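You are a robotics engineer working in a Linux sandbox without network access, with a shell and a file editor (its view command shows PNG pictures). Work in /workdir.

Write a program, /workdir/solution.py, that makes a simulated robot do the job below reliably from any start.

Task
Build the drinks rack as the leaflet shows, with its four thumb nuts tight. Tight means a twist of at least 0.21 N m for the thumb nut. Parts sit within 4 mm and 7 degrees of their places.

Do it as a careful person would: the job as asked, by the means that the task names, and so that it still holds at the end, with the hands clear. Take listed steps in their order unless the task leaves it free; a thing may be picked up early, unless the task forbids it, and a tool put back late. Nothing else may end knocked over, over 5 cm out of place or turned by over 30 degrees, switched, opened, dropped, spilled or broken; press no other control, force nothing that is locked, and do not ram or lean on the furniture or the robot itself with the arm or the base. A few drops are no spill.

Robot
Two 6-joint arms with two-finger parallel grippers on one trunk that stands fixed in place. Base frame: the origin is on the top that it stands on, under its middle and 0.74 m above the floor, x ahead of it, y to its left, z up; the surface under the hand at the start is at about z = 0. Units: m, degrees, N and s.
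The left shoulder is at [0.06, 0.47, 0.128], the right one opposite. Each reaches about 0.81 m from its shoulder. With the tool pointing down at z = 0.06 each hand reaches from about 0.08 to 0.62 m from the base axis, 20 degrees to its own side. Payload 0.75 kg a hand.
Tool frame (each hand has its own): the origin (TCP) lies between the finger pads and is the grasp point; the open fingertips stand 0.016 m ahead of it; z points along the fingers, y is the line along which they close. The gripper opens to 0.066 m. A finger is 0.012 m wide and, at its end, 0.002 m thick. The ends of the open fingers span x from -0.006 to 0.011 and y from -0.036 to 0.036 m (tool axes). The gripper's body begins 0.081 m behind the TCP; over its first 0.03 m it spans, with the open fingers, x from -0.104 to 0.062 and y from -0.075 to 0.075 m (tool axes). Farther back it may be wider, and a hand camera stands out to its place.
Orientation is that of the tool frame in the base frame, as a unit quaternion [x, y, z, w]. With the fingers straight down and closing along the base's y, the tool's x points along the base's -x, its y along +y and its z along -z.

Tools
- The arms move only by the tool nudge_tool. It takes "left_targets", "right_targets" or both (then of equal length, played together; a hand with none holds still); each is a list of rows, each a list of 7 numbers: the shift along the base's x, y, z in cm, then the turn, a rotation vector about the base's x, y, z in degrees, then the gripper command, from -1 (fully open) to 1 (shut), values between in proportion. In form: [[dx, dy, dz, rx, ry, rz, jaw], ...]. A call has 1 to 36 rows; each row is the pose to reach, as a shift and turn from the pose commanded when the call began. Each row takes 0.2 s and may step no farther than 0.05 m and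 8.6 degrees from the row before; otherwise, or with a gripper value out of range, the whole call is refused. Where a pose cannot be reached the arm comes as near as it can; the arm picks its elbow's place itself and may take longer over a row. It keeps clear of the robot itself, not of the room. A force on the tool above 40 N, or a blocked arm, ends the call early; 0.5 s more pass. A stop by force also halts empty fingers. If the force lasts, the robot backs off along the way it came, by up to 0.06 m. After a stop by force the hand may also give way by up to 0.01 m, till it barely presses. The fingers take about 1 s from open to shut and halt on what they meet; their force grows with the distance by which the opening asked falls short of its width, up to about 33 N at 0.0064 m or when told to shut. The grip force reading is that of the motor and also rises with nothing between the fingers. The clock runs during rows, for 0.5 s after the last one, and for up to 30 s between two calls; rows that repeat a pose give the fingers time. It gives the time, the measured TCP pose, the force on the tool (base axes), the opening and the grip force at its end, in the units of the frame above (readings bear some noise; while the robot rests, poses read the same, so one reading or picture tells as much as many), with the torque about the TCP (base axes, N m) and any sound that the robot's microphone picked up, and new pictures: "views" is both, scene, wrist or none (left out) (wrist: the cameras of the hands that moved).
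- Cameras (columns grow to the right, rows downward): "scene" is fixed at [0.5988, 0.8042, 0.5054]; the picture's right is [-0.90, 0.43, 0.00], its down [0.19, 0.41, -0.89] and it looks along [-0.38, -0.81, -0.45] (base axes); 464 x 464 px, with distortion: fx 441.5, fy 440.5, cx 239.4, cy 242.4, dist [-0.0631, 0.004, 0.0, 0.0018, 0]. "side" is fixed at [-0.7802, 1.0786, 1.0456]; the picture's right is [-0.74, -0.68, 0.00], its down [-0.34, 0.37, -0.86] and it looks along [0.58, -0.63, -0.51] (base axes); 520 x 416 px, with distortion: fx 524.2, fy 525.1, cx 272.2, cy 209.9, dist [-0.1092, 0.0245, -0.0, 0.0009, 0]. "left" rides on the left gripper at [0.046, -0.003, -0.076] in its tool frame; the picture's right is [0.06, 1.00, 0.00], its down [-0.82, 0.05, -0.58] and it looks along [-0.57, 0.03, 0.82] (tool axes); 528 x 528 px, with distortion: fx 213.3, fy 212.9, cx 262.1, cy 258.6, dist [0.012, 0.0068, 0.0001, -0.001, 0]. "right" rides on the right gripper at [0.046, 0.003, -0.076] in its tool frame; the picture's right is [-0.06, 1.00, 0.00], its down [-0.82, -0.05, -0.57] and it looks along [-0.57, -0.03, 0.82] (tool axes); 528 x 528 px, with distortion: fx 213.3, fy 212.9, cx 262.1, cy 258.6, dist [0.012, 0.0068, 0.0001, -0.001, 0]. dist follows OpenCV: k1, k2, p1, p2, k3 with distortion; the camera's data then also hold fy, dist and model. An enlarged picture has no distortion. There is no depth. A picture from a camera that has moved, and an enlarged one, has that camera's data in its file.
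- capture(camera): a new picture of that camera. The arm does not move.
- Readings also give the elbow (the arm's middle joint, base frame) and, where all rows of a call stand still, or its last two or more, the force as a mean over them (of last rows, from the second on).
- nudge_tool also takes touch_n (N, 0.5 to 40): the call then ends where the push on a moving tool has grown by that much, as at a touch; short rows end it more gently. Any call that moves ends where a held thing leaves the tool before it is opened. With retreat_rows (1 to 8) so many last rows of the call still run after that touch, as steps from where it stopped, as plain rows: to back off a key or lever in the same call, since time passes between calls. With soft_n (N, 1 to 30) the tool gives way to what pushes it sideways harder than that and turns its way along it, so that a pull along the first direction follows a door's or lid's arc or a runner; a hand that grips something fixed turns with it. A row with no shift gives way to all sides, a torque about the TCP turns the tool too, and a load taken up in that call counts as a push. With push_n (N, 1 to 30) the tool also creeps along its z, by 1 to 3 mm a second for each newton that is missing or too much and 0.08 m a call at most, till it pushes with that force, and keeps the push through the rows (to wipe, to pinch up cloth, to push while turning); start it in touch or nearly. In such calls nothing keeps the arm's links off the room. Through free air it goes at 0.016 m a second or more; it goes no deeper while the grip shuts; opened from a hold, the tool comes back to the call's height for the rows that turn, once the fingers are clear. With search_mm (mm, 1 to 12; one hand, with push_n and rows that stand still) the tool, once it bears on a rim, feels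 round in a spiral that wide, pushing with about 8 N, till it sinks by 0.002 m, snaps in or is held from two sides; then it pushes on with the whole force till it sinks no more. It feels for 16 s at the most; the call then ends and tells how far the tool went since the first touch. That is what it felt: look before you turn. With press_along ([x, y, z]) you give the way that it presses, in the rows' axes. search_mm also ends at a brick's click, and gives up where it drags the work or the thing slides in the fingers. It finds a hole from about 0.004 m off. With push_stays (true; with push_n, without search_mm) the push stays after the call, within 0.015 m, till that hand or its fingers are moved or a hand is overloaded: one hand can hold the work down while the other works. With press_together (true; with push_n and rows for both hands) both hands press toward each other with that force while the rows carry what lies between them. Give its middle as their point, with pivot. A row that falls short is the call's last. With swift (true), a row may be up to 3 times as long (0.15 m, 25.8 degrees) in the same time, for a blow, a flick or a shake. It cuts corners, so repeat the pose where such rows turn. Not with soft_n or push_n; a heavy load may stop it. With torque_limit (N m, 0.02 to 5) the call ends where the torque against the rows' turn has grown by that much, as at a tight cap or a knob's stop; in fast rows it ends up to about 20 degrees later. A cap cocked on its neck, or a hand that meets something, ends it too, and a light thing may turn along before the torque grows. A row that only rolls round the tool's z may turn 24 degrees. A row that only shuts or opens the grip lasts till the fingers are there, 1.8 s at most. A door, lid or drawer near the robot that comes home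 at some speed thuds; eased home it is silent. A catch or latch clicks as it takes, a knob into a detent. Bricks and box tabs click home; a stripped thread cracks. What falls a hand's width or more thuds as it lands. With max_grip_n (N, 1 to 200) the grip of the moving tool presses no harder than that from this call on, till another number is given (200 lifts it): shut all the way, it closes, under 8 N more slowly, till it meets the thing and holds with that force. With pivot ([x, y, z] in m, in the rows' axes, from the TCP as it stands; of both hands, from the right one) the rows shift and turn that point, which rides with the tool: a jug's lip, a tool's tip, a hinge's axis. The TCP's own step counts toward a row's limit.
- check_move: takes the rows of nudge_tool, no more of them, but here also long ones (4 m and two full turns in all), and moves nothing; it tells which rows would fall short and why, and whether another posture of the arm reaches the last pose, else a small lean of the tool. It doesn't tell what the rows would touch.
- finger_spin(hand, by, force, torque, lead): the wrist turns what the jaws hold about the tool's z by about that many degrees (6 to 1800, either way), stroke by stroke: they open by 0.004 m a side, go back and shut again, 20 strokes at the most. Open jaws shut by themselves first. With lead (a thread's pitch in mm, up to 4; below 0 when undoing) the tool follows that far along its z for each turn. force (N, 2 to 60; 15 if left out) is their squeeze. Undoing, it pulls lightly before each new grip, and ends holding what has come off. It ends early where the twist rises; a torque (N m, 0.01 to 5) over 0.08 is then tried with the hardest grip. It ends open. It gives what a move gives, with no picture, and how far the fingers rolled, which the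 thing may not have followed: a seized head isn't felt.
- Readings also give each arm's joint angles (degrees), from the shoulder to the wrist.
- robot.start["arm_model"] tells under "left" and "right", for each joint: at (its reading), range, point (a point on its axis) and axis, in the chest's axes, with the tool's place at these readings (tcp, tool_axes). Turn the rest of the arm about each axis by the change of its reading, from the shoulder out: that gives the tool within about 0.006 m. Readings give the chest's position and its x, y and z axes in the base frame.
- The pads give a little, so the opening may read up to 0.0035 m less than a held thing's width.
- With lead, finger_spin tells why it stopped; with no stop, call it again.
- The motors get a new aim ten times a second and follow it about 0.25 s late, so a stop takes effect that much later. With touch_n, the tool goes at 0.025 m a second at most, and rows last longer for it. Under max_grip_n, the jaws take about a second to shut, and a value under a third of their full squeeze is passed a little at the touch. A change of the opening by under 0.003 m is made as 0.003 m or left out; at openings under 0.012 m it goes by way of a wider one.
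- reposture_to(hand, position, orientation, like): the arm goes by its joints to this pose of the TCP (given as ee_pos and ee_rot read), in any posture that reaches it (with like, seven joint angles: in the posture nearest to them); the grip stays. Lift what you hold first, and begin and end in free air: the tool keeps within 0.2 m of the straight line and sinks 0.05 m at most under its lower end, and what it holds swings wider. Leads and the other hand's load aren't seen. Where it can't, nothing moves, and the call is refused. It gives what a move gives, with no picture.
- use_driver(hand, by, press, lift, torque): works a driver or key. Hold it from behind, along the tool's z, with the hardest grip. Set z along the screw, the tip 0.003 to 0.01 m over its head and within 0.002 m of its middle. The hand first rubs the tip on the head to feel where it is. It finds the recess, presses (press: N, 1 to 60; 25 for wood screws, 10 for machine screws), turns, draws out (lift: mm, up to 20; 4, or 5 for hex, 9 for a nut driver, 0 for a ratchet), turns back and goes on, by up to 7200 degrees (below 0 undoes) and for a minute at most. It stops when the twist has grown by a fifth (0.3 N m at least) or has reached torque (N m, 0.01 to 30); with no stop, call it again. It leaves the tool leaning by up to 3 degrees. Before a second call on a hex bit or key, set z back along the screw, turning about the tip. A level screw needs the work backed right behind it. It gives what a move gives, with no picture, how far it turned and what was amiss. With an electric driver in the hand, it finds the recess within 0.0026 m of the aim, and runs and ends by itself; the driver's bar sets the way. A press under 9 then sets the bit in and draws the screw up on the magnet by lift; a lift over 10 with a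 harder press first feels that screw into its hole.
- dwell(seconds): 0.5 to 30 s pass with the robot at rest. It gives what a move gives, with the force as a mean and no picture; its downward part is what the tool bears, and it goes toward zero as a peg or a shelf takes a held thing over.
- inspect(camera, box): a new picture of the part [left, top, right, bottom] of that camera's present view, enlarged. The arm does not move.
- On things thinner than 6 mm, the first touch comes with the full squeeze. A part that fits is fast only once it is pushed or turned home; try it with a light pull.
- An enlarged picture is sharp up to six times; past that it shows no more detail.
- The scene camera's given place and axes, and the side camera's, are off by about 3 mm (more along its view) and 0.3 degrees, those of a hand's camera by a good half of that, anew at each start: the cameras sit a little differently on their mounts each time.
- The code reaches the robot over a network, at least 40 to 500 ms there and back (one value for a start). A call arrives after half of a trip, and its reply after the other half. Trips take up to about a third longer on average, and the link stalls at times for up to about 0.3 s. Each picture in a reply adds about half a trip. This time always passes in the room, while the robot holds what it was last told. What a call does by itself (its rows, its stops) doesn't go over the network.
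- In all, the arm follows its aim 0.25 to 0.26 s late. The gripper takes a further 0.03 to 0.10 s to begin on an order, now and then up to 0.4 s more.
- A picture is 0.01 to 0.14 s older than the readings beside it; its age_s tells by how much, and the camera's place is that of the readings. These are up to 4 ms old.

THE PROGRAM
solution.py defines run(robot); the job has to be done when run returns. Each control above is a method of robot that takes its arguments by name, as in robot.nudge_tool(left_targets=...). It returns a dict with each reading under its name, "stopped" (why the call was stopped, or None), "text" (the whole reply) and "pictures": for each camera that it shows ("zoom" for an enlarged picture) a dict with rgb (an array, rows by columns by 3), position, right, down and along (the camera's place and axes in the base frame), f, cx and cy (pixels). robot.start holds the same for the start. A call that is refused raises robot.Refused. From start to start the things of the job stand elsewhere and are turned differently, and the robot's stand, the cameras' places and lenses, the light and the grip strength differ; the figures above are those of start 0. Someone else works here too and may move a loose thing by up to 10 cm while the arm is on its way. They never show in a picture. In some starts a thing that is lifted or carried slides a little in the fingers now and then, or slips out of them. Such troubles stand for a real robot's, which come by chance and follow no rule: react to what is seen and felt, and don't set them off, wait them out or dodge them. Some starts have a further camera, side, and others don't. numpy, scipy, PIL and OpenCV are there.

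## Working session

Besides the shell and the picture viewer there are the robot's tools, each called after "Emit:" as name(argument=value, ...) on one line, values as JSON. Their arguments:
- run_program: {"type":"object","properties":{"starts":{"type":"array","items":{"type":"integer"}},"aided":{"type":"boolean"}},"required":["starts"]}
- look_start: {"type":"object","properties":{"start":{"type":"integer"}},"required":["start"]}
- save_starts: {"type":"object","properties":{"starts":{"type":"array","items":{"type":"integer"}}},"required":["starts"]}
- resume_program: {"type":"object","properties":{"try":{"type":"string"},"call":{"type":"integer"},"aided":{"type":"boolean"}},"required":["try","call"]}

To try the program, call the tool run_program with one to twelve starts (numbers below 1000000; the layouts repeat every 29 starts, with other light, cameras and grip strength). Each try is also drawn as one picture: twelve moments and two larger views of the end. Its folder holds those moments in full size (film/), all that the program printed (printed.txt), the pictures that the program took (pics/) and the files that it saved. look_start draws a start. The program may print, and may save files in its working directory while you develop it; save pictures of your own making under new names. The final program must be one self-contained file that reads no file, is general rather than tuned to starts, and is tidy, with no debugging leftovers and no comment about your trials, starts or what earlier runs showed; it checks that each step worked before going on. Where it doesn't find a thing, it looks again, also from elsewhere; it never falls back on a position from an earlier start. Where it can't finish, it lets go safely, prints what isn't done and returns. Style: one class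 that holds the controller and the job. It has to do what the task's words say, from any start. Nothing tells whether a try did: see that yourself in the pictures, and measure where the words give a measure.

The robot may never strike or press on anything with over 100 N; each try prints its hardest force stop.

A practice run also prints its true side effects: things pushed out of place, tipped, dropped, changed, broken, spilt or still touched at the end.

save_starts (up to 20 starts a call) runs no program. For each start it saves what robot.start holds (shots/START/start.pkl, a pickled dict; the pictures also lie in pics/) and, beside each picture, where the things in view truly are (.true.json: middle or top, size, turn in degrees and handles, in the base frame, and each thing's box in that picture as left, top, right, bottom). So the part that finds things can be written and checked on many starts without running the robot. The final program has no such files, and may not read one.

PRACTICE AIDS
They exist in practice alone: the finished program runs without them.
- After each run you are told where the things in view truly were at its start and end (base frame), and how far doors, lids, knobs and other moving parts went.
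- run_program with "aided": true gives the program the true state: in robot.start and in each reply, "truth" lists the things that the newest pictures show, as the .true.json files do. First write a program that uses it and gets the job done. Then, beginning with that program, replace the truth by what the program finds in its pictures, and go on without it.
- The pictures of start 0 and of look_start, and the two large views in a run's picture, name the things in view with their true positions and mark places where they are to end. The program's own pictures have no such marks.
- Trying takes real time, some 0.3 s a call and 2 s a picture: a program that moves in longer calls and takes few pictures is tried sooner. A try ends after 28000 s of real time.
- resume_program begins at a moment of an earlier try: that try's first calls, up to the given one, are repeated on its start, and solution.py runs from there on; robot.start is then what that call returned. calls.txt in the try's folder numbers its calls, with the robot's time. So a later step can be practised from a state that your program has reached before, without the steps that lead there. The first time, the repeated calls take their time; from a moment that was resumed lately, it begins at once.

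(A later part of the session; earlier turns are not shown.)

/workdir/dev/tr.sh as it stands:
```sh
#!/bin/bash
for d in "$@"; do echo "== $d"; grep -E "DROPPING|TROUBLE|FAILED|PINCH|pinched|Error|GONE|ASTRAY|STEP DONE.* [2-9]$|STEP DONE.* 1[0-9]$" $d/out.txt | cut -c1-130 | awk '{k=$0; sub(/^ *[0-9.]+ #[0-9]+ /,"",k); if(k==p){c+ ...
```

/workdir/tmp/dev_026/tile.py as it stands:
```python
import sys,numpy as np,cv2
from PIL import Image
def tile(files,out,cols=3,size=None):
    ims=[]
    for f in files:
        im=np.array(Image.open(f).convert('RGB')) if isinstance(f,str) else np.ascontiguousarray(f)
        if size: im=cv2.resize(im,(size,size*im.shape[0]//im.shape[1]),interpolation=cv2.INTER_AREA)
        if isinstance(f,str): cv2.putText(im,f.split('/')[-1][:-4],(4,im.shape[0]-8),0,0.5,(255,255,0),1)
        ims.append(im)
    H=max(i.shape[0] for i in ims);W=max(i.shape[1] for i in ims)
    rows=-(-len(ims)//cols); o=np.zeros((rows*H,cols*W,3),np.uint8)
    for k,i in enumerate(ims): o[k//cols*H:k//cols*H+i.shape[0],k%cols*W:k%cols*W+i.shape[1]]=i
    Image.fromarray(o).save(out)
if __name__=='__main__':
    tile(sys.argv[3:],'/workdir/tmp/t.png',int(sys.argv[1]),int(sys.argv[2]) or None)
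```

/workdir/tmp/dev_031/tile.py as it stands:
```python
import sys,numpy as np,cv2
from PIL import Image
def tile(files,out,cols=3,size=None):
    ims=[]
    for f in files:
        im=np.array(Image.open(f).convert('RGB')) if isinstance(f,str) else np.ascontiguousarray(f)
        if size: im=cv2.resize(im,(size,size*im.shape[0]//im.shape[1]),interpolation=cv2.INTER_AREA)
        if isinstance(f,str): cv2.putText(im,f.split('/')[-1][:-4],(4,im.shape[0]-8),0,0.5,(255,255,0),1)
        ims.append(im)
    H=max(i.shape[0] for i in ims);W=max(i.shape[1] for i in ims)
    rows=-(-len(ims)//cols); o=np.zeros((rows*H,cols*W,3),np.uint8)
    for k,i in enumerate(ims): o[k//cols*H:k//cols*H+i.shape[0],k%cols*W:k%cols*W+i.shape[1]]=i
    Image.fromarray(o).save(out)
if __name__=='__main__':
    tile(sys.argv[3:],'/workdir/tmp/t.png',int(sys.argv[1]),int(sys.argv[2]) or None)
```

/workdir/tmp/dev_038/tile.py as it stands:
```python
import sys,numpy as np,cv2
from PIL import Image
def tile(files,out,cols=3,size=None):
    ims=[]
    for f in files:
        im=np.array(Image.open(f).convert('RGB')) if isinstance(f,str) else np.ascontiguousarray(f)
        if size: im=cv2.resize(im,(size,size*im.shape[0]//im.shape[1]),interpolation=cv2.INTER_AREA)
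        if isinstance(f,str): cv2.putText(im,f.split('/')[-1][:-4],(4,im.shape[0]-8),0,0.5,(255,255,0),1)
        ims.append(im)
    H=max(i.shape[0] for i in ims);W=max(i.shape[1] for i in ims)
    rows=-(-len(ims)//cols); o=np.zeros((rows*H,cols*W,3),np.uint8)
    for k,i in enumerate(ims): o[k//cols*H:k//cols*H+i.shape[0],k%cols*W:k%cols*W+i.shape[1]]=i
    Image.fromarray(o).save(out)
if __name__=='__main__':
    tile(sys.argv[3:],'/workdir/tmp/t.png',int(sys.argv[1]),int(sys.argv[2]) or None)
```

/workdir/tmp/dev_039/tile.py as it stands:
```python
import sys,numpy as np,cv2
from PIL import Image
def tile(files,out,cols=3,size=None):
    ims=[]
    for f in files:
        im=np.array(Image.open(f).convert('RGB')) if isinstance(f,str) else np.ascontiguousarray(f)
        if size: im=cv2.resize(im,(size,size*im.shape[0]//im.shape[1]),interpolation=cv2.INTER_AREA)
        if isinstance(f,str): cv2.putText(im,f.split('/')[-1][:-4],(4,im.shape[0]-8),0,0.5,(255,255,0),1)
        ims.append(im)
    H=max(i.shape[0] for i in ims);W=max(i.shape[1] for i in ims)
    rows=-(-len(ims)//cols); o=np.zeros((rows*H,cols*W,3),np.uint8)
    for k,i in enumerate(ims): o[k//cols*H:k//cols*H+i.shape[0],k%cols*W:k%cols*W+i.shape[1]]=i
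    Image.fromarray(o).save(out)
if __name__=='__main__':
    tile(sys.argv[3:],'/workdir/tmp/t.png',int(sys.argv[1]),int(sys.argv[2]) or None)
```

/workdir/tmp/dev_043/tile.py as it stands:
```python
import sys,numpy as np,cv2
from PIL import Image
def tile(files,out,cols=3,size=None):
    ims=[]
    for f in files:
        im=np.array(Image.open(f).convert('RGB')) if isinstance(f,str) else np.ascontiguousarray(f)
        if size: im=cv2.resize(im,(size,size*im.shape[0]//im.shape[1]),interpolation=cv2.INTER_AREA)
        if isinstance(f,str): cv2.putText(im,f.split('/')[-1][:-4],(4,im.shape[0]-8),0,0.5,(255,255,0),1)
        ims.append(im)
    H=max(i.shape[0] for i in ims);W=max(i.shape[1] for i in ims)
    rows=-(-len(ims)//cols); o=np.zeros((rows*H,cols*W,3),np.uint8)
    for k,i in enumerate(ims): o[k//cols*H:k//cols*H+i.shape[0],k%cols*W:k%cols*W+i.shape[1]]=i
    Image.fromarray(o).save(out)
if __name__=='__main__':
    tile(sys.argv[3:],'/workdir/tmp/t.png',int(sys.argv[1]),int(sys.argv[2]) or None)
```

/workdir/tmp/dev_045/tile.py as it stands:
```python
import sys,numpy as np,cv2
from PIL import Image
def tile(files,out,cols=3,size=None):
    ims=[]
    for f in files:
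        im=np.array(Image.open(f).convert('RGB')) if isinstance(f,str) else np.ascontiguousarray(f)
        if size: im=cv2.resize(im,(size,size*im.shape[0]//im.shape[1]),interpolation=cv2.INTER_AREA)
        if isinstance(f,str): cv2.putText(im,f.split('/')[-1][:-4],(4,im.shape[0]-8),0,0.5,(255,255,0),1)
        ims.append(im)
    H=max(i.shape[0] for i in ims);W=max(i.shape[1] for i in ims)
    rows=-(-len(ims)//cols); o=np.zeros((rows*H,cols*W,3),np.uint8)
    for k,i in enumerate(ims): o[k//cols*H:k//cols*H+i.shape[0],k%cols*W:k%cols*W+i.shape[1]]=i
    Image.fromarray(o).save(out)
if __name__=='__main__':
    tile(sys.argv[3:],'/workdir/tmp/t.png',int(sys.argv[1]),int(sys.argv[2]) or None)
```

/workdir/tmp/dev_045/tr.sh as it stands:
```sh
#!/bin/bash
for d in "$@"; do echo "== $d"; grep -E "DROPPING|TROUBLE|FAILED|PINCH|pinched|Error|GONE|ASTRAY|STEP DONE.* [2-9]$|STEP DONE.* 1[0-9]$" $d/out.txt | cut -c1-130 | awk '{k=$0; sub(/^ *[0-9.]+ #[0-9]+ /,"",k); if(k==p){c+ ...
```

Emit:
run_program(starts=[1,4,8,12], aided=true)

```text
start 1: the program ran to its end; ended at 957 s after 512 calls; force stops 0; side effects: none; picture: runs/046_start1/film.png
truly, at the start (base frame, m): upper deck middle [0.354, 0.259, 0.015], turned -2.0 degrees; rack post middle [0.495, -0.253, 0.091], turned -90.0 degrees; bay divider middle [0.295, -0.262, 0.033], turned -90.0 degrees; rack post middle [0.495, -0.311, 0.091], turned -90.0 degrees; bay divider middle [0.295, -0.314, 0.033], turned -90.0 degrees; rack post middle [0.495, -0.369, 0.091], turned -90.0 degrees; bay divider middle [0.295, -0.366, 0.033], turned -90.0 degrees; rack post middle [0.495, -0.427, 0.091], turned -90.0 degrees; bay divider middle [0.295, -0.418, 0.033], turned -90.0 degrees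; red bay tag middle [0.499, -0.127, 0.015], turned 140.0 degrees; orange bay tag middle [0.476, 0.129, 0.015], turned 36.0 degrees; yellow bay tag middle [0.213, -0.037, 0.015], turned -84.0 degrees; green bay tag middle [0.471, 0.075, 0.015], turned 52.0 degrees; blue bay tag middle [0.126, 0.002, 0.015], turned 57.0 degrees; purple bay tag middle [0.239, -0.12, 0.015], turned 140.0 degrees; drinks sign middle [0.405, -0.34, 0.038], turned -90.0 degrees
truly, at the end (base frame, m): upper deck middle [0.354, 0.259, 0.015], turned -2.0 degrees; rack post middle [0.304, -0.16, 0.101], turned -90.0 degrees; bay divider middle [0.295, -0.262, 0.033], turned -90.0 degrees; rack post middle [0.416, 0.13, 0.101], turned 90.0 degrees; bay divider middle [0.296, -0.308, 0.032], turned -90.0 degrees; rack post middle [0.304, 0.13, 0.101], turned 0.0 degrees; bay divider middle [0.312, -0.336, 0.02], turned -90.0 degrees; rack post middle [0.416, -0.16, 0.101], turned -90.0 degrees; bay divider middle [0.362, 0.028, 0.043], turned -90.0 degrees; red bay tag middle [0.155, -0.002, 0.018], turned 173.0 degrees; orange bay tag middle [0.108, 0.003, 0.015], turned -90.0 degrees; yellow bay tag middle [0.213, -0.037, 0.015], turned -84.0 degrees; green bay tag middle [0.296, 0.072, 0.033], turned -90.0 degrees; blue bay tag middle [0.297, -0.015, 0.033], turned 90.0 degrees; purple bay tag middle [0.297, -0.101, 0.033], turned 90.0 degrees; drinks sign middle [0.405, -0.34, 0.038], turned -90.0 degrees

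start 4: the program ran to its end; ended at 926 s after 492 calls; force stops 1, the hardest at 44 N; side effects: none; picture: runs/046_start4/film.png
truly, at the start (base frame, m): upper deck middle [0.353, 0.272, 0.015], turned -4.0 degrees; rack post middle [0.495, -0.253, 0.091], turned -90.0 degrees; bay divider middle [0.295, -0.262, 0.033], turned -90.0 degrees; rack post middle [0.495, -0.311, 0.091], turned -90.0 degrees; bay divider middle [0.295, -0.314, 0.033], turned -90.0 degrees; rack post middle [0.495, -0.369, 0.091], turned -90.0 degrees; bay divider middle [0.295, -0.366, 0.033], turned -90.0 degrees; rack post middle [0.495, -0.427, 0.091], turned -90.0 degrees; bay divider middle [0.295, -0.418, 0.033], turned -90.0 degrees; red bay tag middle [0.133, -0.203, 0.015], turned -81.0 degrees; orange bay tag middle [0.22, -0.144, 0.015], turned 162.0 degrees; yellow bay tag middle [0.179, -0.031, 0.015], turned 132.0 degrees; green bay tag middle [0.289, 0.4, 0.015], turned -67.0 degrees; blue bay tag middle [0.479, -0.178, 0.015], turned -22.0 degrees; purple bay tag middle [0.243, 0.006, 0.015], turned 82.0 degrees; drinks sign middle [0.405, -0.34, 0.038], turned -90.0 degrees
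truly, at the end (base frame, m): upper deck middle [0.353, 0.272, 0.015], turned -4.0 degrees; rack post middle [0.304, 0.13, 0.101], turned -90.0 degrees; bay divider middle [0.295, -0.262, 0.033], turned -90.0 degrees; rack post middle [0.416, 0.13, 0.101], turned -90.0 degrees; bay divider middle [0.295, -0.314, 0.033], turned -90.0 degrees; rack post middle [0.495, -0.195, 0.01], turned 101.0 degrees; bay divider middle [0.295, -0.36, 0.032], turned -90.0 degrees; rack post middle [0.495, -0.427, 0.091], turned -90.0 degrees; bay divider middle [0.281, -0.393, 0.021], turned -12.0 degrees; red bay tag middle [0.133, -0.203, 0.015], turned -81.0 degrees; orange bay tag middle [0.22, -0.144, 0.015], turned 162.0 degrees; yellow bay tag middle [0.179, -0.031, 0.015], turned 132.0 degrees; green bay tag middle [0.314, 0.07, 0.029], turned 90.0 degrees; blue bay tag middle [0.297, -0.015, 0.033], turned 90.0 degrees; purple bay tag middle [0.267, -0.023, 0.006], turned 86.0 degrees; drinks sign middle [0.405, -0.34, 0.038], turned -90.0 degrees

start 8: the program ran to its end; ended at 913 s after 500 calls; force stops 0; side effects: none; picture: runs/046_start8/film.png
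truly, at the start (base frame, m): upper deck middle [0.37, 0.292, 0.015], turned 1.0 degrees; rack post middle [0.495, -0.253, 0.091], turned -90.0 degrees; bay divider middle [0.295, -0.262, 0.033], turned -90.0 degrees; rack post middle [0.495, -0.311, 0.091], turned -90.0 degrees; bay divider middle [0.295, -0.314, 0.033], turned -90.0 degrees; rack post middle [0.495, -0.369, 0.091], turned -90.0 degrees; bay divider middle [0.295, -0.366, 0.033], turned -90.0 degrees; rack post middle [0.495, -0.427, 0.091], turned -90.0 degrees; bay divider middle [0.295, -0.418, 0.033], turned -90.0 degrees; red bay tag middle [0.132, -0.097, 0.015], turned 118.0 degrees; orange bay tag middle [0.171, -0.043, 0.015], turned -118.0 degrees; yellow bay tag middle [0.234, 0.104, 0.015], turned -52.0 degrees; green bay tag middle [0.201, 0.434, 0.015], turned 31.0 degrees; blue bay tag middle [0.223, -0.124, 0.015], turned 162.0 degrees; purple bay tag middle [0.233, -0.038, 0.015], turned 121.0 degrees; drinks sign middle [0.405, -0.34, 0.038], turned -90.0 degrees
truly, at the end (base frame, m): upper deck middle [0.37, 0.292, 0.015], turned 1.0 degrees; rack post middle [0.416, 0.13, 0.101], turned 0.0 degrees; bay divider middle [0.295, -0.256, 0.032], turned -90.0 degrees; rack post middle [0.304, 0.13, 0.101], turned 0.0 degrees; bay divider middle [0.295, -0.314, 0.033], turned -90.0 degrees; rack post middle [0.304, -0.16, 0.101], turned -90.0 degrees; bay divider middle [0.324, -0.284, 0.02], turned -90.0 degrees; rack post middle [0.416, -0.16, 0.101], turned 0.0 degrees; bay divider middle [0.362, 0.028, 0.043], turned 90.0 degrees; red bay tag middle [0.132, -0.097, 0.015], turned 118.0 degrees; orange bay tag middle [0.171, -0.043, 0.015], turned -118.0 degrees; yellow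 bay tag middle [0.234, 0.104, 0.015], turned -52.0 degrees; green bay tag middle [0.354, 0.164, 0.006], turned -175.0 degrees; blue bay tag middle [0.297, -0.015, 0.033], turned -90.0 degrees; purple bay tag middle [0.297, -0.101, 0.033], turned 90.0 degrees; drinks sign middle [0.405, -0.34, 0.038], turned -90.0 degrees

start 12: the program ran to its end; ended at 1007 s after 604 calls; force stops 0; side effects: none; picture: runs/046_start12/film.png
truly, at the start (base frame, m): upper deck middle [0.405, 0.312, 0.015], turned 10.0 degrees; rack post middle [0.495, -0.253, 0.091], turned -90.0 degrees; bay divider middle [0.295, -0.262, 0.033], turned -90.0 degrees; rack post middle [0.495, -0.311, 0.091], turned -90.0 degrees; bay divider middle [0.295, -0.314, 0.033], turned -90.0 degrees; rack post middle [0.495, -0.369, 0.091], turned -90.0 degrees; bay divider middle [0.295, -0.366, 0.033], turned -90.0 degrees; rack post middle [0.495, -0.427, 0.091], turned -90.0 degrees; bay divider middle [0.295, -0.418, 0.033], turned -90.0 degrees; red bay tag middle [0.134, -0.17, 0.015], turned -29.0 degrees; orange bay tag middle [0.083, -0.266, 0.015], turned -31.0 degrees; yellow bay tag middle [0.192, -0.117, 0.015], turned -161.0 degrees; green bay tag middle [0.191, 0.067, 0.015], turned -177.0 degrees; blue bay tag middle [0.157, -0.255, 0.015], turned -98.0 degrees; purple bay tag middle [0.199, 0.108, 0.015], turned 75.0 degrees; drinks sign middle [0.405, -0.34, 0.038], turned -90.0 degrees
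truly, at the end (base frame, m): upper deck middle [0.405, 0.312, 0.015], turned 10.0 degrees; rack post middle [0.304, -0.16, 0.101], turned -90.0 degrees; bay divider middle [0.295, -0.262, 0.033], turned -90.0 degrees; rack post middle [0.416, 0.13, 0.101], turned 0.0 degrees; bay divider middle [0.295, -0.314, 0.033], turned -90.0 degrees; rack post middle [0.304, 0.13, 0.101], turned -1.0 degrees; bay divider middle [0.362, -0.058, 0.043], turned -90.0 degrees; rack post middle [0.416, -0.16, 0.101], turned -90.0 degrees; bay divider middle [0.362, 0.028, 0.043], turned -90.0 degrees; red bay tag middle [0.134, -0.17, 0.015], turned -29.0 degrees; orange bay tag middle [0.083, -0.266, 0.015], turned -31.0 degrees; yellow bay tag middle [0.192, -0.117, 0.015], turned -161.0 degrees; green bay tag middle [0.297, 0.071, 0.033], turned -90.0 degrees; blue bay tag middle [0.297, -0.015, 0.033], turned -90.0 degrees; purple bay tag middle [0.297, -0.101, 0.033], turned -90.0 degrees; drinks sign middle [0.371, -0.342, 0.016], turned -89.0 degrees
```

```bash
cd /workdir; dev/tr.sh runs/046*; grep -h -A12 Traceback runs/046*/out.txt | tail -20
```

```text
== runs/046_start1
 104.2 #57 DROPPING green 0.74 [339.65  47.36  62.6 ]
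 338.4 #167 STEP DONE 0 green 3
 402.0 #207 DROPPING purple 0.02 [ 238.45 -122.26   33.12]
 469.8 #245 STEP DONE 2 purple 2
 495.6 #256 DROPPING divider 0.75 [415.87 -85.3   97.52]
 562.3 #299 STEP DONE 3 divider 2
 588.8 #311 DROPPING divider 0.25 [ 332.46 -317.54   86.45]
 610.0 #321 TROUBLE the divider is out of reach
      x7
 610.0 #321 FAILED STEP 4 divider
 639.2 #334 DROPPING red 0.81 [177.75  -1.39  63.99]
 781.9 #401 STEP DONE 5 post 2
 854.3 #447 DROPPING post 0.52 [ 450.26 -276.52   68.46]
 916.6 #487 STEP DONE 7 post 2
== runs/046_start12
  98.8 #59 DROPPING green 0.64 [256.95  67.91  56.12]
 282.1 #151 STEP DONE 0 green 3
 345.3 #196 DROPPING purple 0.53 [269.45   4.39  66.87]
 485.5 #284 STEP DONE 2 purple 3
 516.3 #296 DROPPING divider 0.88 [390.13 -23.52  82.61]
 575.0 #339 STEP DONE 3 divider 2
 600.0 #351 DROPPING divider 0.56 [ 370.07 -210.15   88.73]
 657.3 #393 STEP DONE 4 divider 2
 680.1 #405 DROPPING post 0.01 [ 493.54 -313.24   60.66]
 716.0 #420 TROUBLE the post is not where it was
 795.8 #468 STEP DONE 5 post 3
 857.2 #514 DROPPING post 0.2 [ 478.28 -366.5    76.72]
 968.0 #578 STEP DONE 7 post 2
== runs/046_start4
  97.2 #60 DROPPING green 0.57 [331.98 199.94  91.91]
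 244.8 #133 STEP DONE 0 green 2
 314.3 #183 DROPPING purple 0.29 [247.85 -23.3   58.08]
 332.6 #193 TROUBLE the purple is out of reach
      x7
 332.6 #193 FAILED STEP 2 purple
 366.7 #204 DROPPING divider 0.08 [ 295.46 -411.94   77.66]
 416.9 #225 TROUBLE the divider is out of reach
      x7
 416.9 #225 FAILED STEP 3 divider
 442.3 #237 DROPPING post 0.11 [ 516.34 -298.98   84.62]
 499.5 #263 TROUBLE the post is the other way round
      x2
 628.1 #323 TROUBLE the arm was stopped on its way
 694.6 #360 TROUBLE the hand was stopped on its way
 810.2 #428 STEP DONE 5 post 6
 819.5 #431 TROUBLE the post is not where it was
 871.5 #464 STEP DONE 6 post 2
 890.0 #476 DROPPING post 0.61 [ 452.87 -246.83   68.53]
 925.6 #491 TROUBLE the post is out of reach
      x7
 925.6 #491 FAILED STEP 7 post
== runs/046_start8
 109.7 #61 DROPPING green 0.63 [321.59 218.74  93.81]
 135.1 #72 PINCH green left -20 0.047 7.6 [0.18 0.02 0.01]
 148.3 #79   pinched 0.0 [1.08 2.2  0.45 0.09 0.18 0.13]
 148.3 #79 TROUBLE the fingers missed the green
 153.2 #82 PINCH green left 20 0.047 5.7 [ 0.15 -0.01  0.01]
 161.8 #85 TROUBLE the green is not where it was
 187.8 #95 TROUBLE the green is out of reach
      x5
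 187.8 #95 FAILED STEP 0 green
 269.3 #144 DROPPING purple 0.07 [243.17 -38.31  34.04]
 327.3 #181 STEP DONE 2 purple 2
 351.6 #192 DROPPING divider 0.72 [ 432.07 -109.09  100.1 ]
 419.4 #239 STEP DONE 3 divider 2
 445.9 #252 DROPPING divider 0.32 [ 333.68 -295.91  114.7 ]
 490.7 #269 TROUBLE the divider is not where it seemed to be
 527.1 #283 TROUBLE the divider is out of reach
      x6
 527.1 #283 FAILED STEP 4 divider
 561.1 #302 DROPPING nut 0.73 [292.9   60.46  81.66]
 701.9 #364 STEP DONE 5 post 2
 769.1 #409 DROPPING post 0.74 [ 447.94 -229.37   72.75]
 866.9 #470 STEP DONE 7 post 2
```

```bash
cd /workdir; l() { f=$(grep -B30 "$2" runs/$1/out.txt | grep " pic[0-9]" | tail -1 | awk '{print $3}' | sed 's/pic//'); printf "runs/$1/fit%03d.jpg " $f; }; python3 dev/tile.py 3 450 $(l 046_start1 "#321 TROUBLE") $(l 046_start4 "#193 TROUBLE") $(l 046_start4 "#225 TROUBLE") $(l 046_start4 "#491 TROUBLE") $(l 046_start8 "#95 TROUBLE") $(l 046_start8 "#283 TROUBLE"); grep -h "EXAMINED\|TRUTH" runs/046_start1/out.txt | grep -A1 EXAMINED | cut -c1-110 | head -20
```

```text
 195.3 #85 EXAMINED green [321.03  91.78  34.01] [-0.01 -0.   -1.  ]
 195.3 #85   TRUTH green est-true [ 0.03 -1.22  1.01] yaw -0.7 tilt 179.2 180
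--
 430.0 #218 EXAMINED purple [ 237.69 -122.84   15.87] [0.02 0.02 1.  ]
 430.0 #218   TRUTH purple est-true [-1.31 -2.84  0.87] yaw 0.4 tilt 1.4 0
--
 514.8 #266 EXAMINED divider [391.66 -84.9   42.86] [0.   0.02 1.  ]
 514.8 #266   TRUTH divider est-true [ 0.66 -1.9  -0.14] yaw 0.7 tilt 1.0 0
--
 610.0 #321 EXAMINED divider [ 313.4  -338.04   19.54] [-0.    0.92  0.4 ]
 610.0 #321   TRUTH divider est-true [ 1.4  -2.04 -0.46] yaw 0.4 tilt 66.4 67
--
 661.3 #344 EXAMINED red [156.08  -4.17  17.87] [-0.99  0.17 -0.  ]
 661.3 #344   TRUTH red est-true [ 1.08 -2.17 -0.13] yaw -2.9 tilt 90.1 90
--
 874.5 #457 EXAMINED post [ 450.09 -273.9    89.55] [0.   0.01 1.  ]
 874.5 #457   TRUTH post est-true [ 1.09 -0.9  -1.45] yaw 0.4 tilt 0.6 0
```

View /workdir/tmp/t.png

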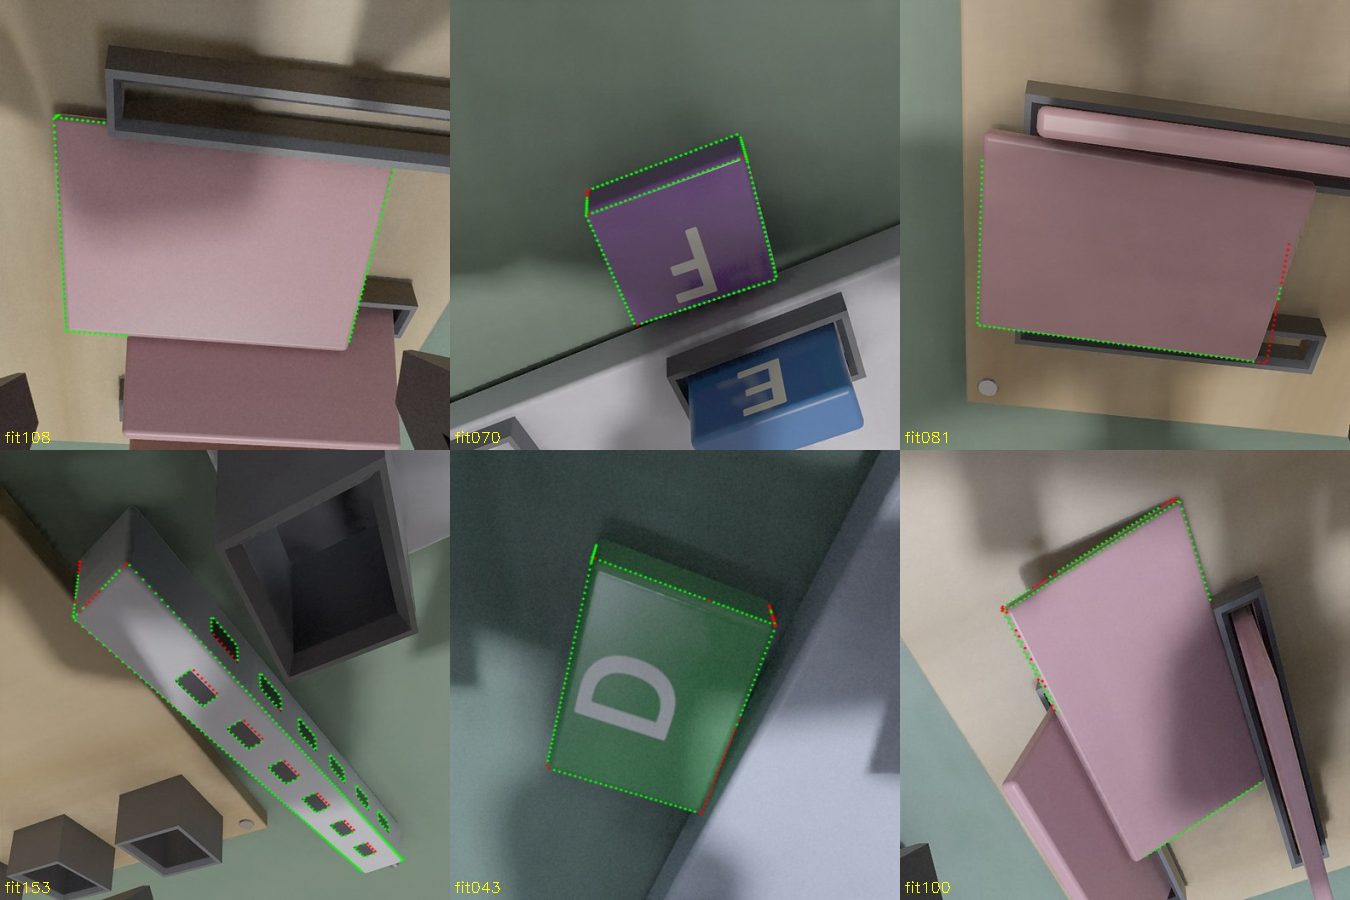

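```bash
cd /workdir; ls dev; wc -l dev/*.py; cat dev/geom.py dev/shapes.py
```

```text
Pdeck.pkl
__pycache__
arm.py
brief.sh
build.py
cal1.py
cal2.py
cal3.py
cal4.py
cal5.py
cm.py
core.py
deckway.py
devlog.py
ed.py
explib.py
eyes.py
fake.py
fr.py
geo.py
geo2.py
geo3.py
geom.py
head.txt
job.py
kin.py
models.py
montage.py
nuts.py
ov.py
plan.py
reach.py
replay.py
rs.py
rs2.py
search.py
shapes.py
sight.py
sim.py
skills.py
slides.py
t1.py
t_.py
tab.py
tile.py
tp.py
tr.sh
vis.py
    21 dev/arm.py
    26 dev/build.py
    19 dev/cal1.py
    14 dev/cal2.py
    19 dev/cal3.py
    45 dev/cal4.py
     9 dev/cal5.py
    37 dev/cm.py
   347 dev/core.py
    19 dev/deckway.py
    81 dev/devlog.py
     4 dev/ed.py
    28 dev/explib.py
    18 dev/eyes.py
    22 dev/fake.py
    17 dev/fr.py
    43 dev/geo.py
     7 dev/geo2.py
     7 dev/geo3.py
   122 dev/geom.py
   192 dev/job.py
    18 dev/kin.py
    33 dev/models.py
    15 dev/montage.py
    18 dev/nuts.py
    19 dev/ov.py
   415 dev/plan.py
    43 dev/reach.py
    18 dev/replay.py
    32 dev/rs.py
    25 dev/rs2.py
   354 dev/search.py
   107 dev/shapes.py
   182 dev/sight.py
    76 dev/sim.py
   569 dev/skills.py
    15 dev/slides.py
    18 dev/t1.py
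    43 dev/t_.py
    13 dev/tab.py
    15 dev/tile.py
    26 dev/tp.py
   148 dev/vis.py
  3299 total
from contextlib import suppress
from functools import cache
from heapq import heappop, heappush
from itertools import islice, product, takewhile, zip_longest
from types import SimpleNamespace as Record

import cv2
import numpy as np
from scipy.spatial import ConvexHull
from scipy.spatial.distance import cdist
from scipy.spatial.transform import Rotation

MM, DEG = 1e-3, np.pi / 180
UP = np.array([0., 0., 1.])


# ---------------------------------------------------------------- poses

def unit(vectors):
    return vectors / (np.linalg.norm(vectors, axis=-1, keepdims=True) + 1e-12)


def turn(vector):
    return cv2.Rodrigues(np.asarray(vector, float))[0]


def turn_of(matrix):
    return Rotation.from_matrix(matrix[:3, :3]).as_rotvec()


def pose(place=(0, 0, 0), axes=None):
    T = np.eye(4)
    T[:3, 3] = place
    if axes is not None:
        T[:3, :3] = axes
    return T


def spin(axis, angle):
    """Rotation matrix about the x, y or z axis (0, 1, 2)."""
    R, i, j = np.eye(3), (axis + 1) % 3, (axis + 2) % 3
    R[i, i] = R[j, j] = np.cos(angle)
    R[j, i] = np.sin(angle)
    R[i, j] = -R[j, i]
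    return R


def inverse(T):
    return pose(-T[:3, :3].T @ T[:3, 3], T[:3, :3].T)


def apply(T, points):
    return np.asarray(points) @ T[:3, :3].T + T[:3, 3]


def twist(step, centre=np.zeros(3)):
    """The motion that turns by step[3:] about centre and shifts by step[:3]."""
    R = turn(step[3:])
    return pose(centre - R @ centre + step[:3], R)


def untwist(T, centre=np.zeros(3)):
    return np.r_[apply(T, centre) - centre, turn_of(T)]


def raised(T, height):
    return pose(height * UP) @ T


def pointing(yaw, tilt):
    """Tool axes with the fingers down, then leaned forward by tilt and turned by yaw."""
    return spin(2, yaw) @ spin(1, np.pi - tilt)


# ---------------------------------------------------------------- arm

UPPER_ARM, FOREARM, HAND = np.array([.0596, 0, .3]), .3, .1998
TOOL_AXES = spin(1, np.pi / 2)
JOINT_AXES = (2, 1, 1, 0, 1, 0)


def links(q):
    """Frames of the six links and of the tool, from the shoulder."""
    frames, T = [], np.eye(4)
    for offset, axis, angle in zip((0, 0, UPPER_ARM, (FOREARM, 0, 0), 0, 0), JOINT_AXES, q):
        T = T @ pose(offset, spin(axis, angle))
        frames.append(T)
    return frames + [T @ pose((HAND, 0, 0), TOOL_AXES)]


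def joints_for(T):
    """Joint angles (elbow up) for a tool pose given from the shoulder, or None."""
    wrist, upper = T[:3, 3] - HAND * T[:3, 2], np.hypot(UPPER_ARM[0], UPPER_ARM[2])
    span = np.sqrt(wrist @ wrist)
    if not .1 < span < upper + FOREARM - 1e-4:
        return None
    waist, rise = np.arctan2(wrist[1], wrist[0]), np.arcsin(wrist[2] / span)
    shoulder = (np.arcsin((upper ** 2 + span ** 2 - FOREARM ** 2) / (2 * upper * span))
                - rise - np.arctan2(UPPER_ARM[0], UPPER_ARM[2]))
    slope = np.arccos((FOREARM ** 2 + span ** 2 - upper ** 2) / (2 * FOREARM * span)) - rise
    M = (spin(2, waist) @ spin(1, slope)).T @ T[:3, :3] @ TOOL_AXES.T
    return np.array([waist, shoulder, slope - shoulder, np.arctan2(M[1, 0], -M[2, 0]),
                     np.arccos(np.clip(M[0, 0], -1, 1)), np.arctan2(M[0, 1], M[0, 2])])


def jacobian(q):
    frames = links(q)
    axes = np.array([T[:3, axis] for T, axis in zip(frames, JOINT_AXES)])
    levers = frames[6][:3, 3] - np.array([T[:3, 3] for T in frames[:6]])
    return np.c_[np.cross(axes, levers), axes].T


def gravity(q):
    """Rough torque of the arm's own weight on each joint."""
    frames = links(q)
    torque = np.zeros(6)
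    for link, mass, centre in ((1, .8, (.02, 0, .226)), (2, .74, (.19, 0, 0)), (5, .8, (.09, 0, .015))):
        at = apply(frames[link], centre)
        for j in range(link + 1):
            lever, axis = at - frames[j][:3, 3], frames[j][:3, JOINT_AXES[j]]
            torque[j] += 9.81 * mass * (lever[0] * axis[1] - lever[1] * axis[0])
    return torque
from geom import *

# ---------------------------------------------------------------- shapes (lengths in mm)

COLOURS = dict(table=(97, 115, 102), plate=(160, 161, 173), card=(163, 159, 155), wood=(145, 126, 100),
               nut=(50, 50, 50), divider=(170, 117, 124), red=(160, 72, 62), orange=(165, 110, 52),
               yellow=(178, 158, 57), green=(69, 130, 76), blue=(57, 92, 142), purple=(108, 82, 138),
               post=(150, 150, 163), sign=(175, 168, 162), wall=(88, 88, 95), stud=(120, 118, 118),
               hole=(18, 18, 18), finger=(45, 45, 45), stripe=(57, 62, 115), unknown=(np.nan,) * 3)


def solid(corners, colour, rounding=0.):
    """A convex solid: its face planes, and its edges with the two faces that meet in each."""
    corners = np.asarray(corners, float) * MM
    hull = ConvexHull(corners)
    _, first, face = np.unique(np.round(hull.equations, 6) + 0., axis=0, return_index=True, return_inverse=True)
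    face = face.ravel()
    edges = np.array([(*np.delete(triangle, k), face[i], face[j]) for i, triangle in enumerate(hull.simplices)
                      for k, j in enumerate(hull.neighbors[i]) if face[i] < face[j]])
    return Record(planes=hull.equations[first] * [1, 1, 1, -1], edges=corners[edges[:, :2]], faces=edges[:, 2:],
                  colours=np.tile(COLOURS[colour], (len(first), 1)), corners=corners,
                  rounding=np.full(len(edges), rounding * MM))


def block(x, y, size_x, size_y, foot, top, colour, rounding=0.):
    return [solid([(x + a * size_x / 2, y + b * size_y / 2, z) for a in (-1, 1) for b in (-1, 1)
                   for z in (foot, top)], colour, rounding)]


def disc(x, y, width, foot, top, colour, sides=12):
    radius = width / (1 + np.cos(np.pi / sides))
    return [solid([(x + radius * np.cos(a), y + radius * np.sin(a), z)
                   for a in np.arange(sides) * 2 * np.pi / sides for z in (foot, top)], colour)]


def spokes(*drums):
    """Bars that, set down four times at 45 degrees, fill eight-sided drums (width, foot, top)."""
    return [block(0, 0, width, .42 * width, foot, top, 'unknown') for width, foot, top in drums]


def socket(x, y, size_x, size_y, foot, height, rim=1.5, chamfer=2.):
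    """Four walls, 3 mm thick, with a chamfered mouth."""
    top = foot + height
    cut = ((0, foot), (0, top), (rim, top), (3, top - chamfer), (3, foot))
    return [solid([(x + a * (size_x / 2 - inset), y + b * (size_y / 2 - inset), z) for a, b in ends
                   for inset, z in cut], 'wall')
            for ends in (((-1, -1), (-1, 1)), ((1, -1), (1, 1)), ((-1, -1), (1, -1)), ((-1, 1), (1, 1)))]


def shape(*pieces):
    """Joins pieces (lists of solids) into one shape; each piece also gives one box to keep clear of."""
    solids = [s for piece in pieces for s in piece]
    counts = [len(s.planes) for s in solids]
    first = np.cumsum([0] + counts[:-1])
    bounds = np.array([(c.min(0), c.max(0)) for c in (np.concatenate([s.corners for s in p]) for p in pieces)])
    joined = {key: np.concatenate([vars(s)[key] for s in solids])
              for key in ('planes', 'edges', 'colours', 'corners', 'rounding')}
    return Record(**joined, faces=np.concatenate([s.faces + k for s, k in zip(solids, first)]), first=first,
                  owner=np.repeat(np.arange(len(solids)), counts), boxes=bounds,
                  low=bounds[:, 0].min(0), high=bounds[:, 1].max(0))


FLOOR = 18
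TAG_SLOTS = [(-63, y) for y in (86, 0, -86)]
DIVIDER_SLOTS = [(2, y) for y in (43, -43)]
CORNERS = [(56, 145), (-56, 145), (56, -145), (-56, -145)]
SIGN_SLOT = (64, 0)
TRAY_DIVIDERS = [(-110, y) for y in (78, 26, -26, -78)]
TRAY_POSTS = [(90, y) for y in (87, 29, -29, -87)]
BAYS = ([socket(*at, 19, 43, FLOOR, 8) for at in TAG_SLOTS] + [socket(*at, 87, 12, FLOOR, 12) for at in DIVIDER_SLOTS])
POST_MARKS = [block(0, 0, *size, z, z + 10, 'nut')[0] for z in range(25, 126, 20) for size in ((20.2, 6), (6, 20.2))]
SHAPES = dict(
    clutter=shape(block(400, 0, 500, 1100, 0, 190, 'unknown')),
    heap=shape(block(0, 0, 200, 400, -400, 65, 'unknown')),
    table=shape(block(300, 0, 900, 1400, -20, 0, 'table')),
    room=shape(block(300, -680, 1600, 100, 0, 900, 'unknown'), block(750, 0, 100, 1600, 0, 900, 'unknown'),
               block(400, 900, 700, 560, 0, 150, 'unknown')),
    base=shape(block(0, 0, 150, 324, 4, FLOOR, 'plate'), *BAYS,
               *[socket(*at, 26.8, 26.8, FLOOR, 28, 1, 3) for at in CORNERS]),
    deck=shape(block(0, 0, 150, 324, FLOOR - 3, FLOOR, 'plate'), *BAYS, socket(*SIGN_SLOT, 12, 157, FLOOR, 12),
               *[block(x, 0, 3, 324, 0, FLOOR - 3, 'plate') for x in (-73.5, 73.5)],
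               *[disc(*at, 7.6, FLOOR - 3.05, FLOOR + .05, 'hole') for at in CORNERS]),
    tray=shape(block(-25, 0, 290, 230, 0, 8, 'wood'), socket(0, 0, 13, 159, 8, 10),
               *[socket(*at, 89, 13, 8, 10) for at in TRAY_DIVIDERS],
               *[socket(*at, 28.8, 28.8, 8, 22, 1, 3) for at in TRAY_POSTS]),
    leaflet=shape(block(2, 0, 4, 428, 0, 306, 'card')),
    pedestal=shape(*spokes((200, 0, 9), (132, 9, 78), (108, 78, 165))),
    housing=shape(block(-135, 0, 140, 130, 0, 58, 'unknown')),
    foot=shape(*spokes((104, 0, 46), (84, 46, 62), (66, 62, 100))),
    mast=shape(disc(0, 0, 40, 0, 800, 'unknown', 8)),
    hand=shape(block(0, 0, 56, 152, -114, -80, 'unknown'), block(-65, 0, 100, 56, -140, -88, 'unknown'),
               block(46, 0, 40, 48, -108, -66, 'unknown'), disc(0, 0, 84, -245, -114, 'unknown', 8)),
    grasp=shape(block(3, 0, 18, 76, 0, 16, 'unknown')),
    divider=shape(block(0, 0, 80, 5, 0, 50, 'divider', 1)),
    post=shape(block(0, 0, 20, 20, 0, 150, 'post', 1) + POST_MARKS, disc(0, 0, 5.8, 150, 166, 'stud', 8)),
    sign=shape(block(0, 0, 5, 150, 0, 60, 'sign', .5) + block(-2.5, 0, .1, 149, 54, 59.5, 'stripe')),
    nut=shape(disc(0, 0, 28.3, 4, 16, 'nut', 20) + disc(0, 0, 18, 0, 4, 'nut') + disc(0, 0, 6.7, -.05, 16.05, 'hole')),
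    **{colour: shape(block(0, 0, 11.6, 35.6, 0, 30, colour, 1))
       for colour in ('red', 'orange', 'yellow', 'green', 'blue', 'purple')})
KNUCKLE = [(x, y, 1) for x in (11.6, -5.8) for y in (1.3, 8.1)]
FINGER = [(KNUCKLE + [(x, y, z) for x, z in ((9, 16), (-2, 15.5)) for y in (0, 2.3)], 'finger'),
          (KNUCKLE + [(21, 5, -40), (21.5, 24, -42), (-21, 6.5, -61), (-21, 28, -61), (22, 5, -61), (22, 28, -61)],
           'unknown'),
          ([(x, y, z) for x, z in ((20, -42), (25, -44), (28, -50), (28, -60), (18, -82), (-22, -82), (-21, -61))
            for y in (4.5, 29)], 'unknown')]
FINGERS = {side: shape(*[[solid(np.array(corners) * [1, side, 1], colour)] for corners, colour in FINGER])
           for side in (-1, 1)}
```

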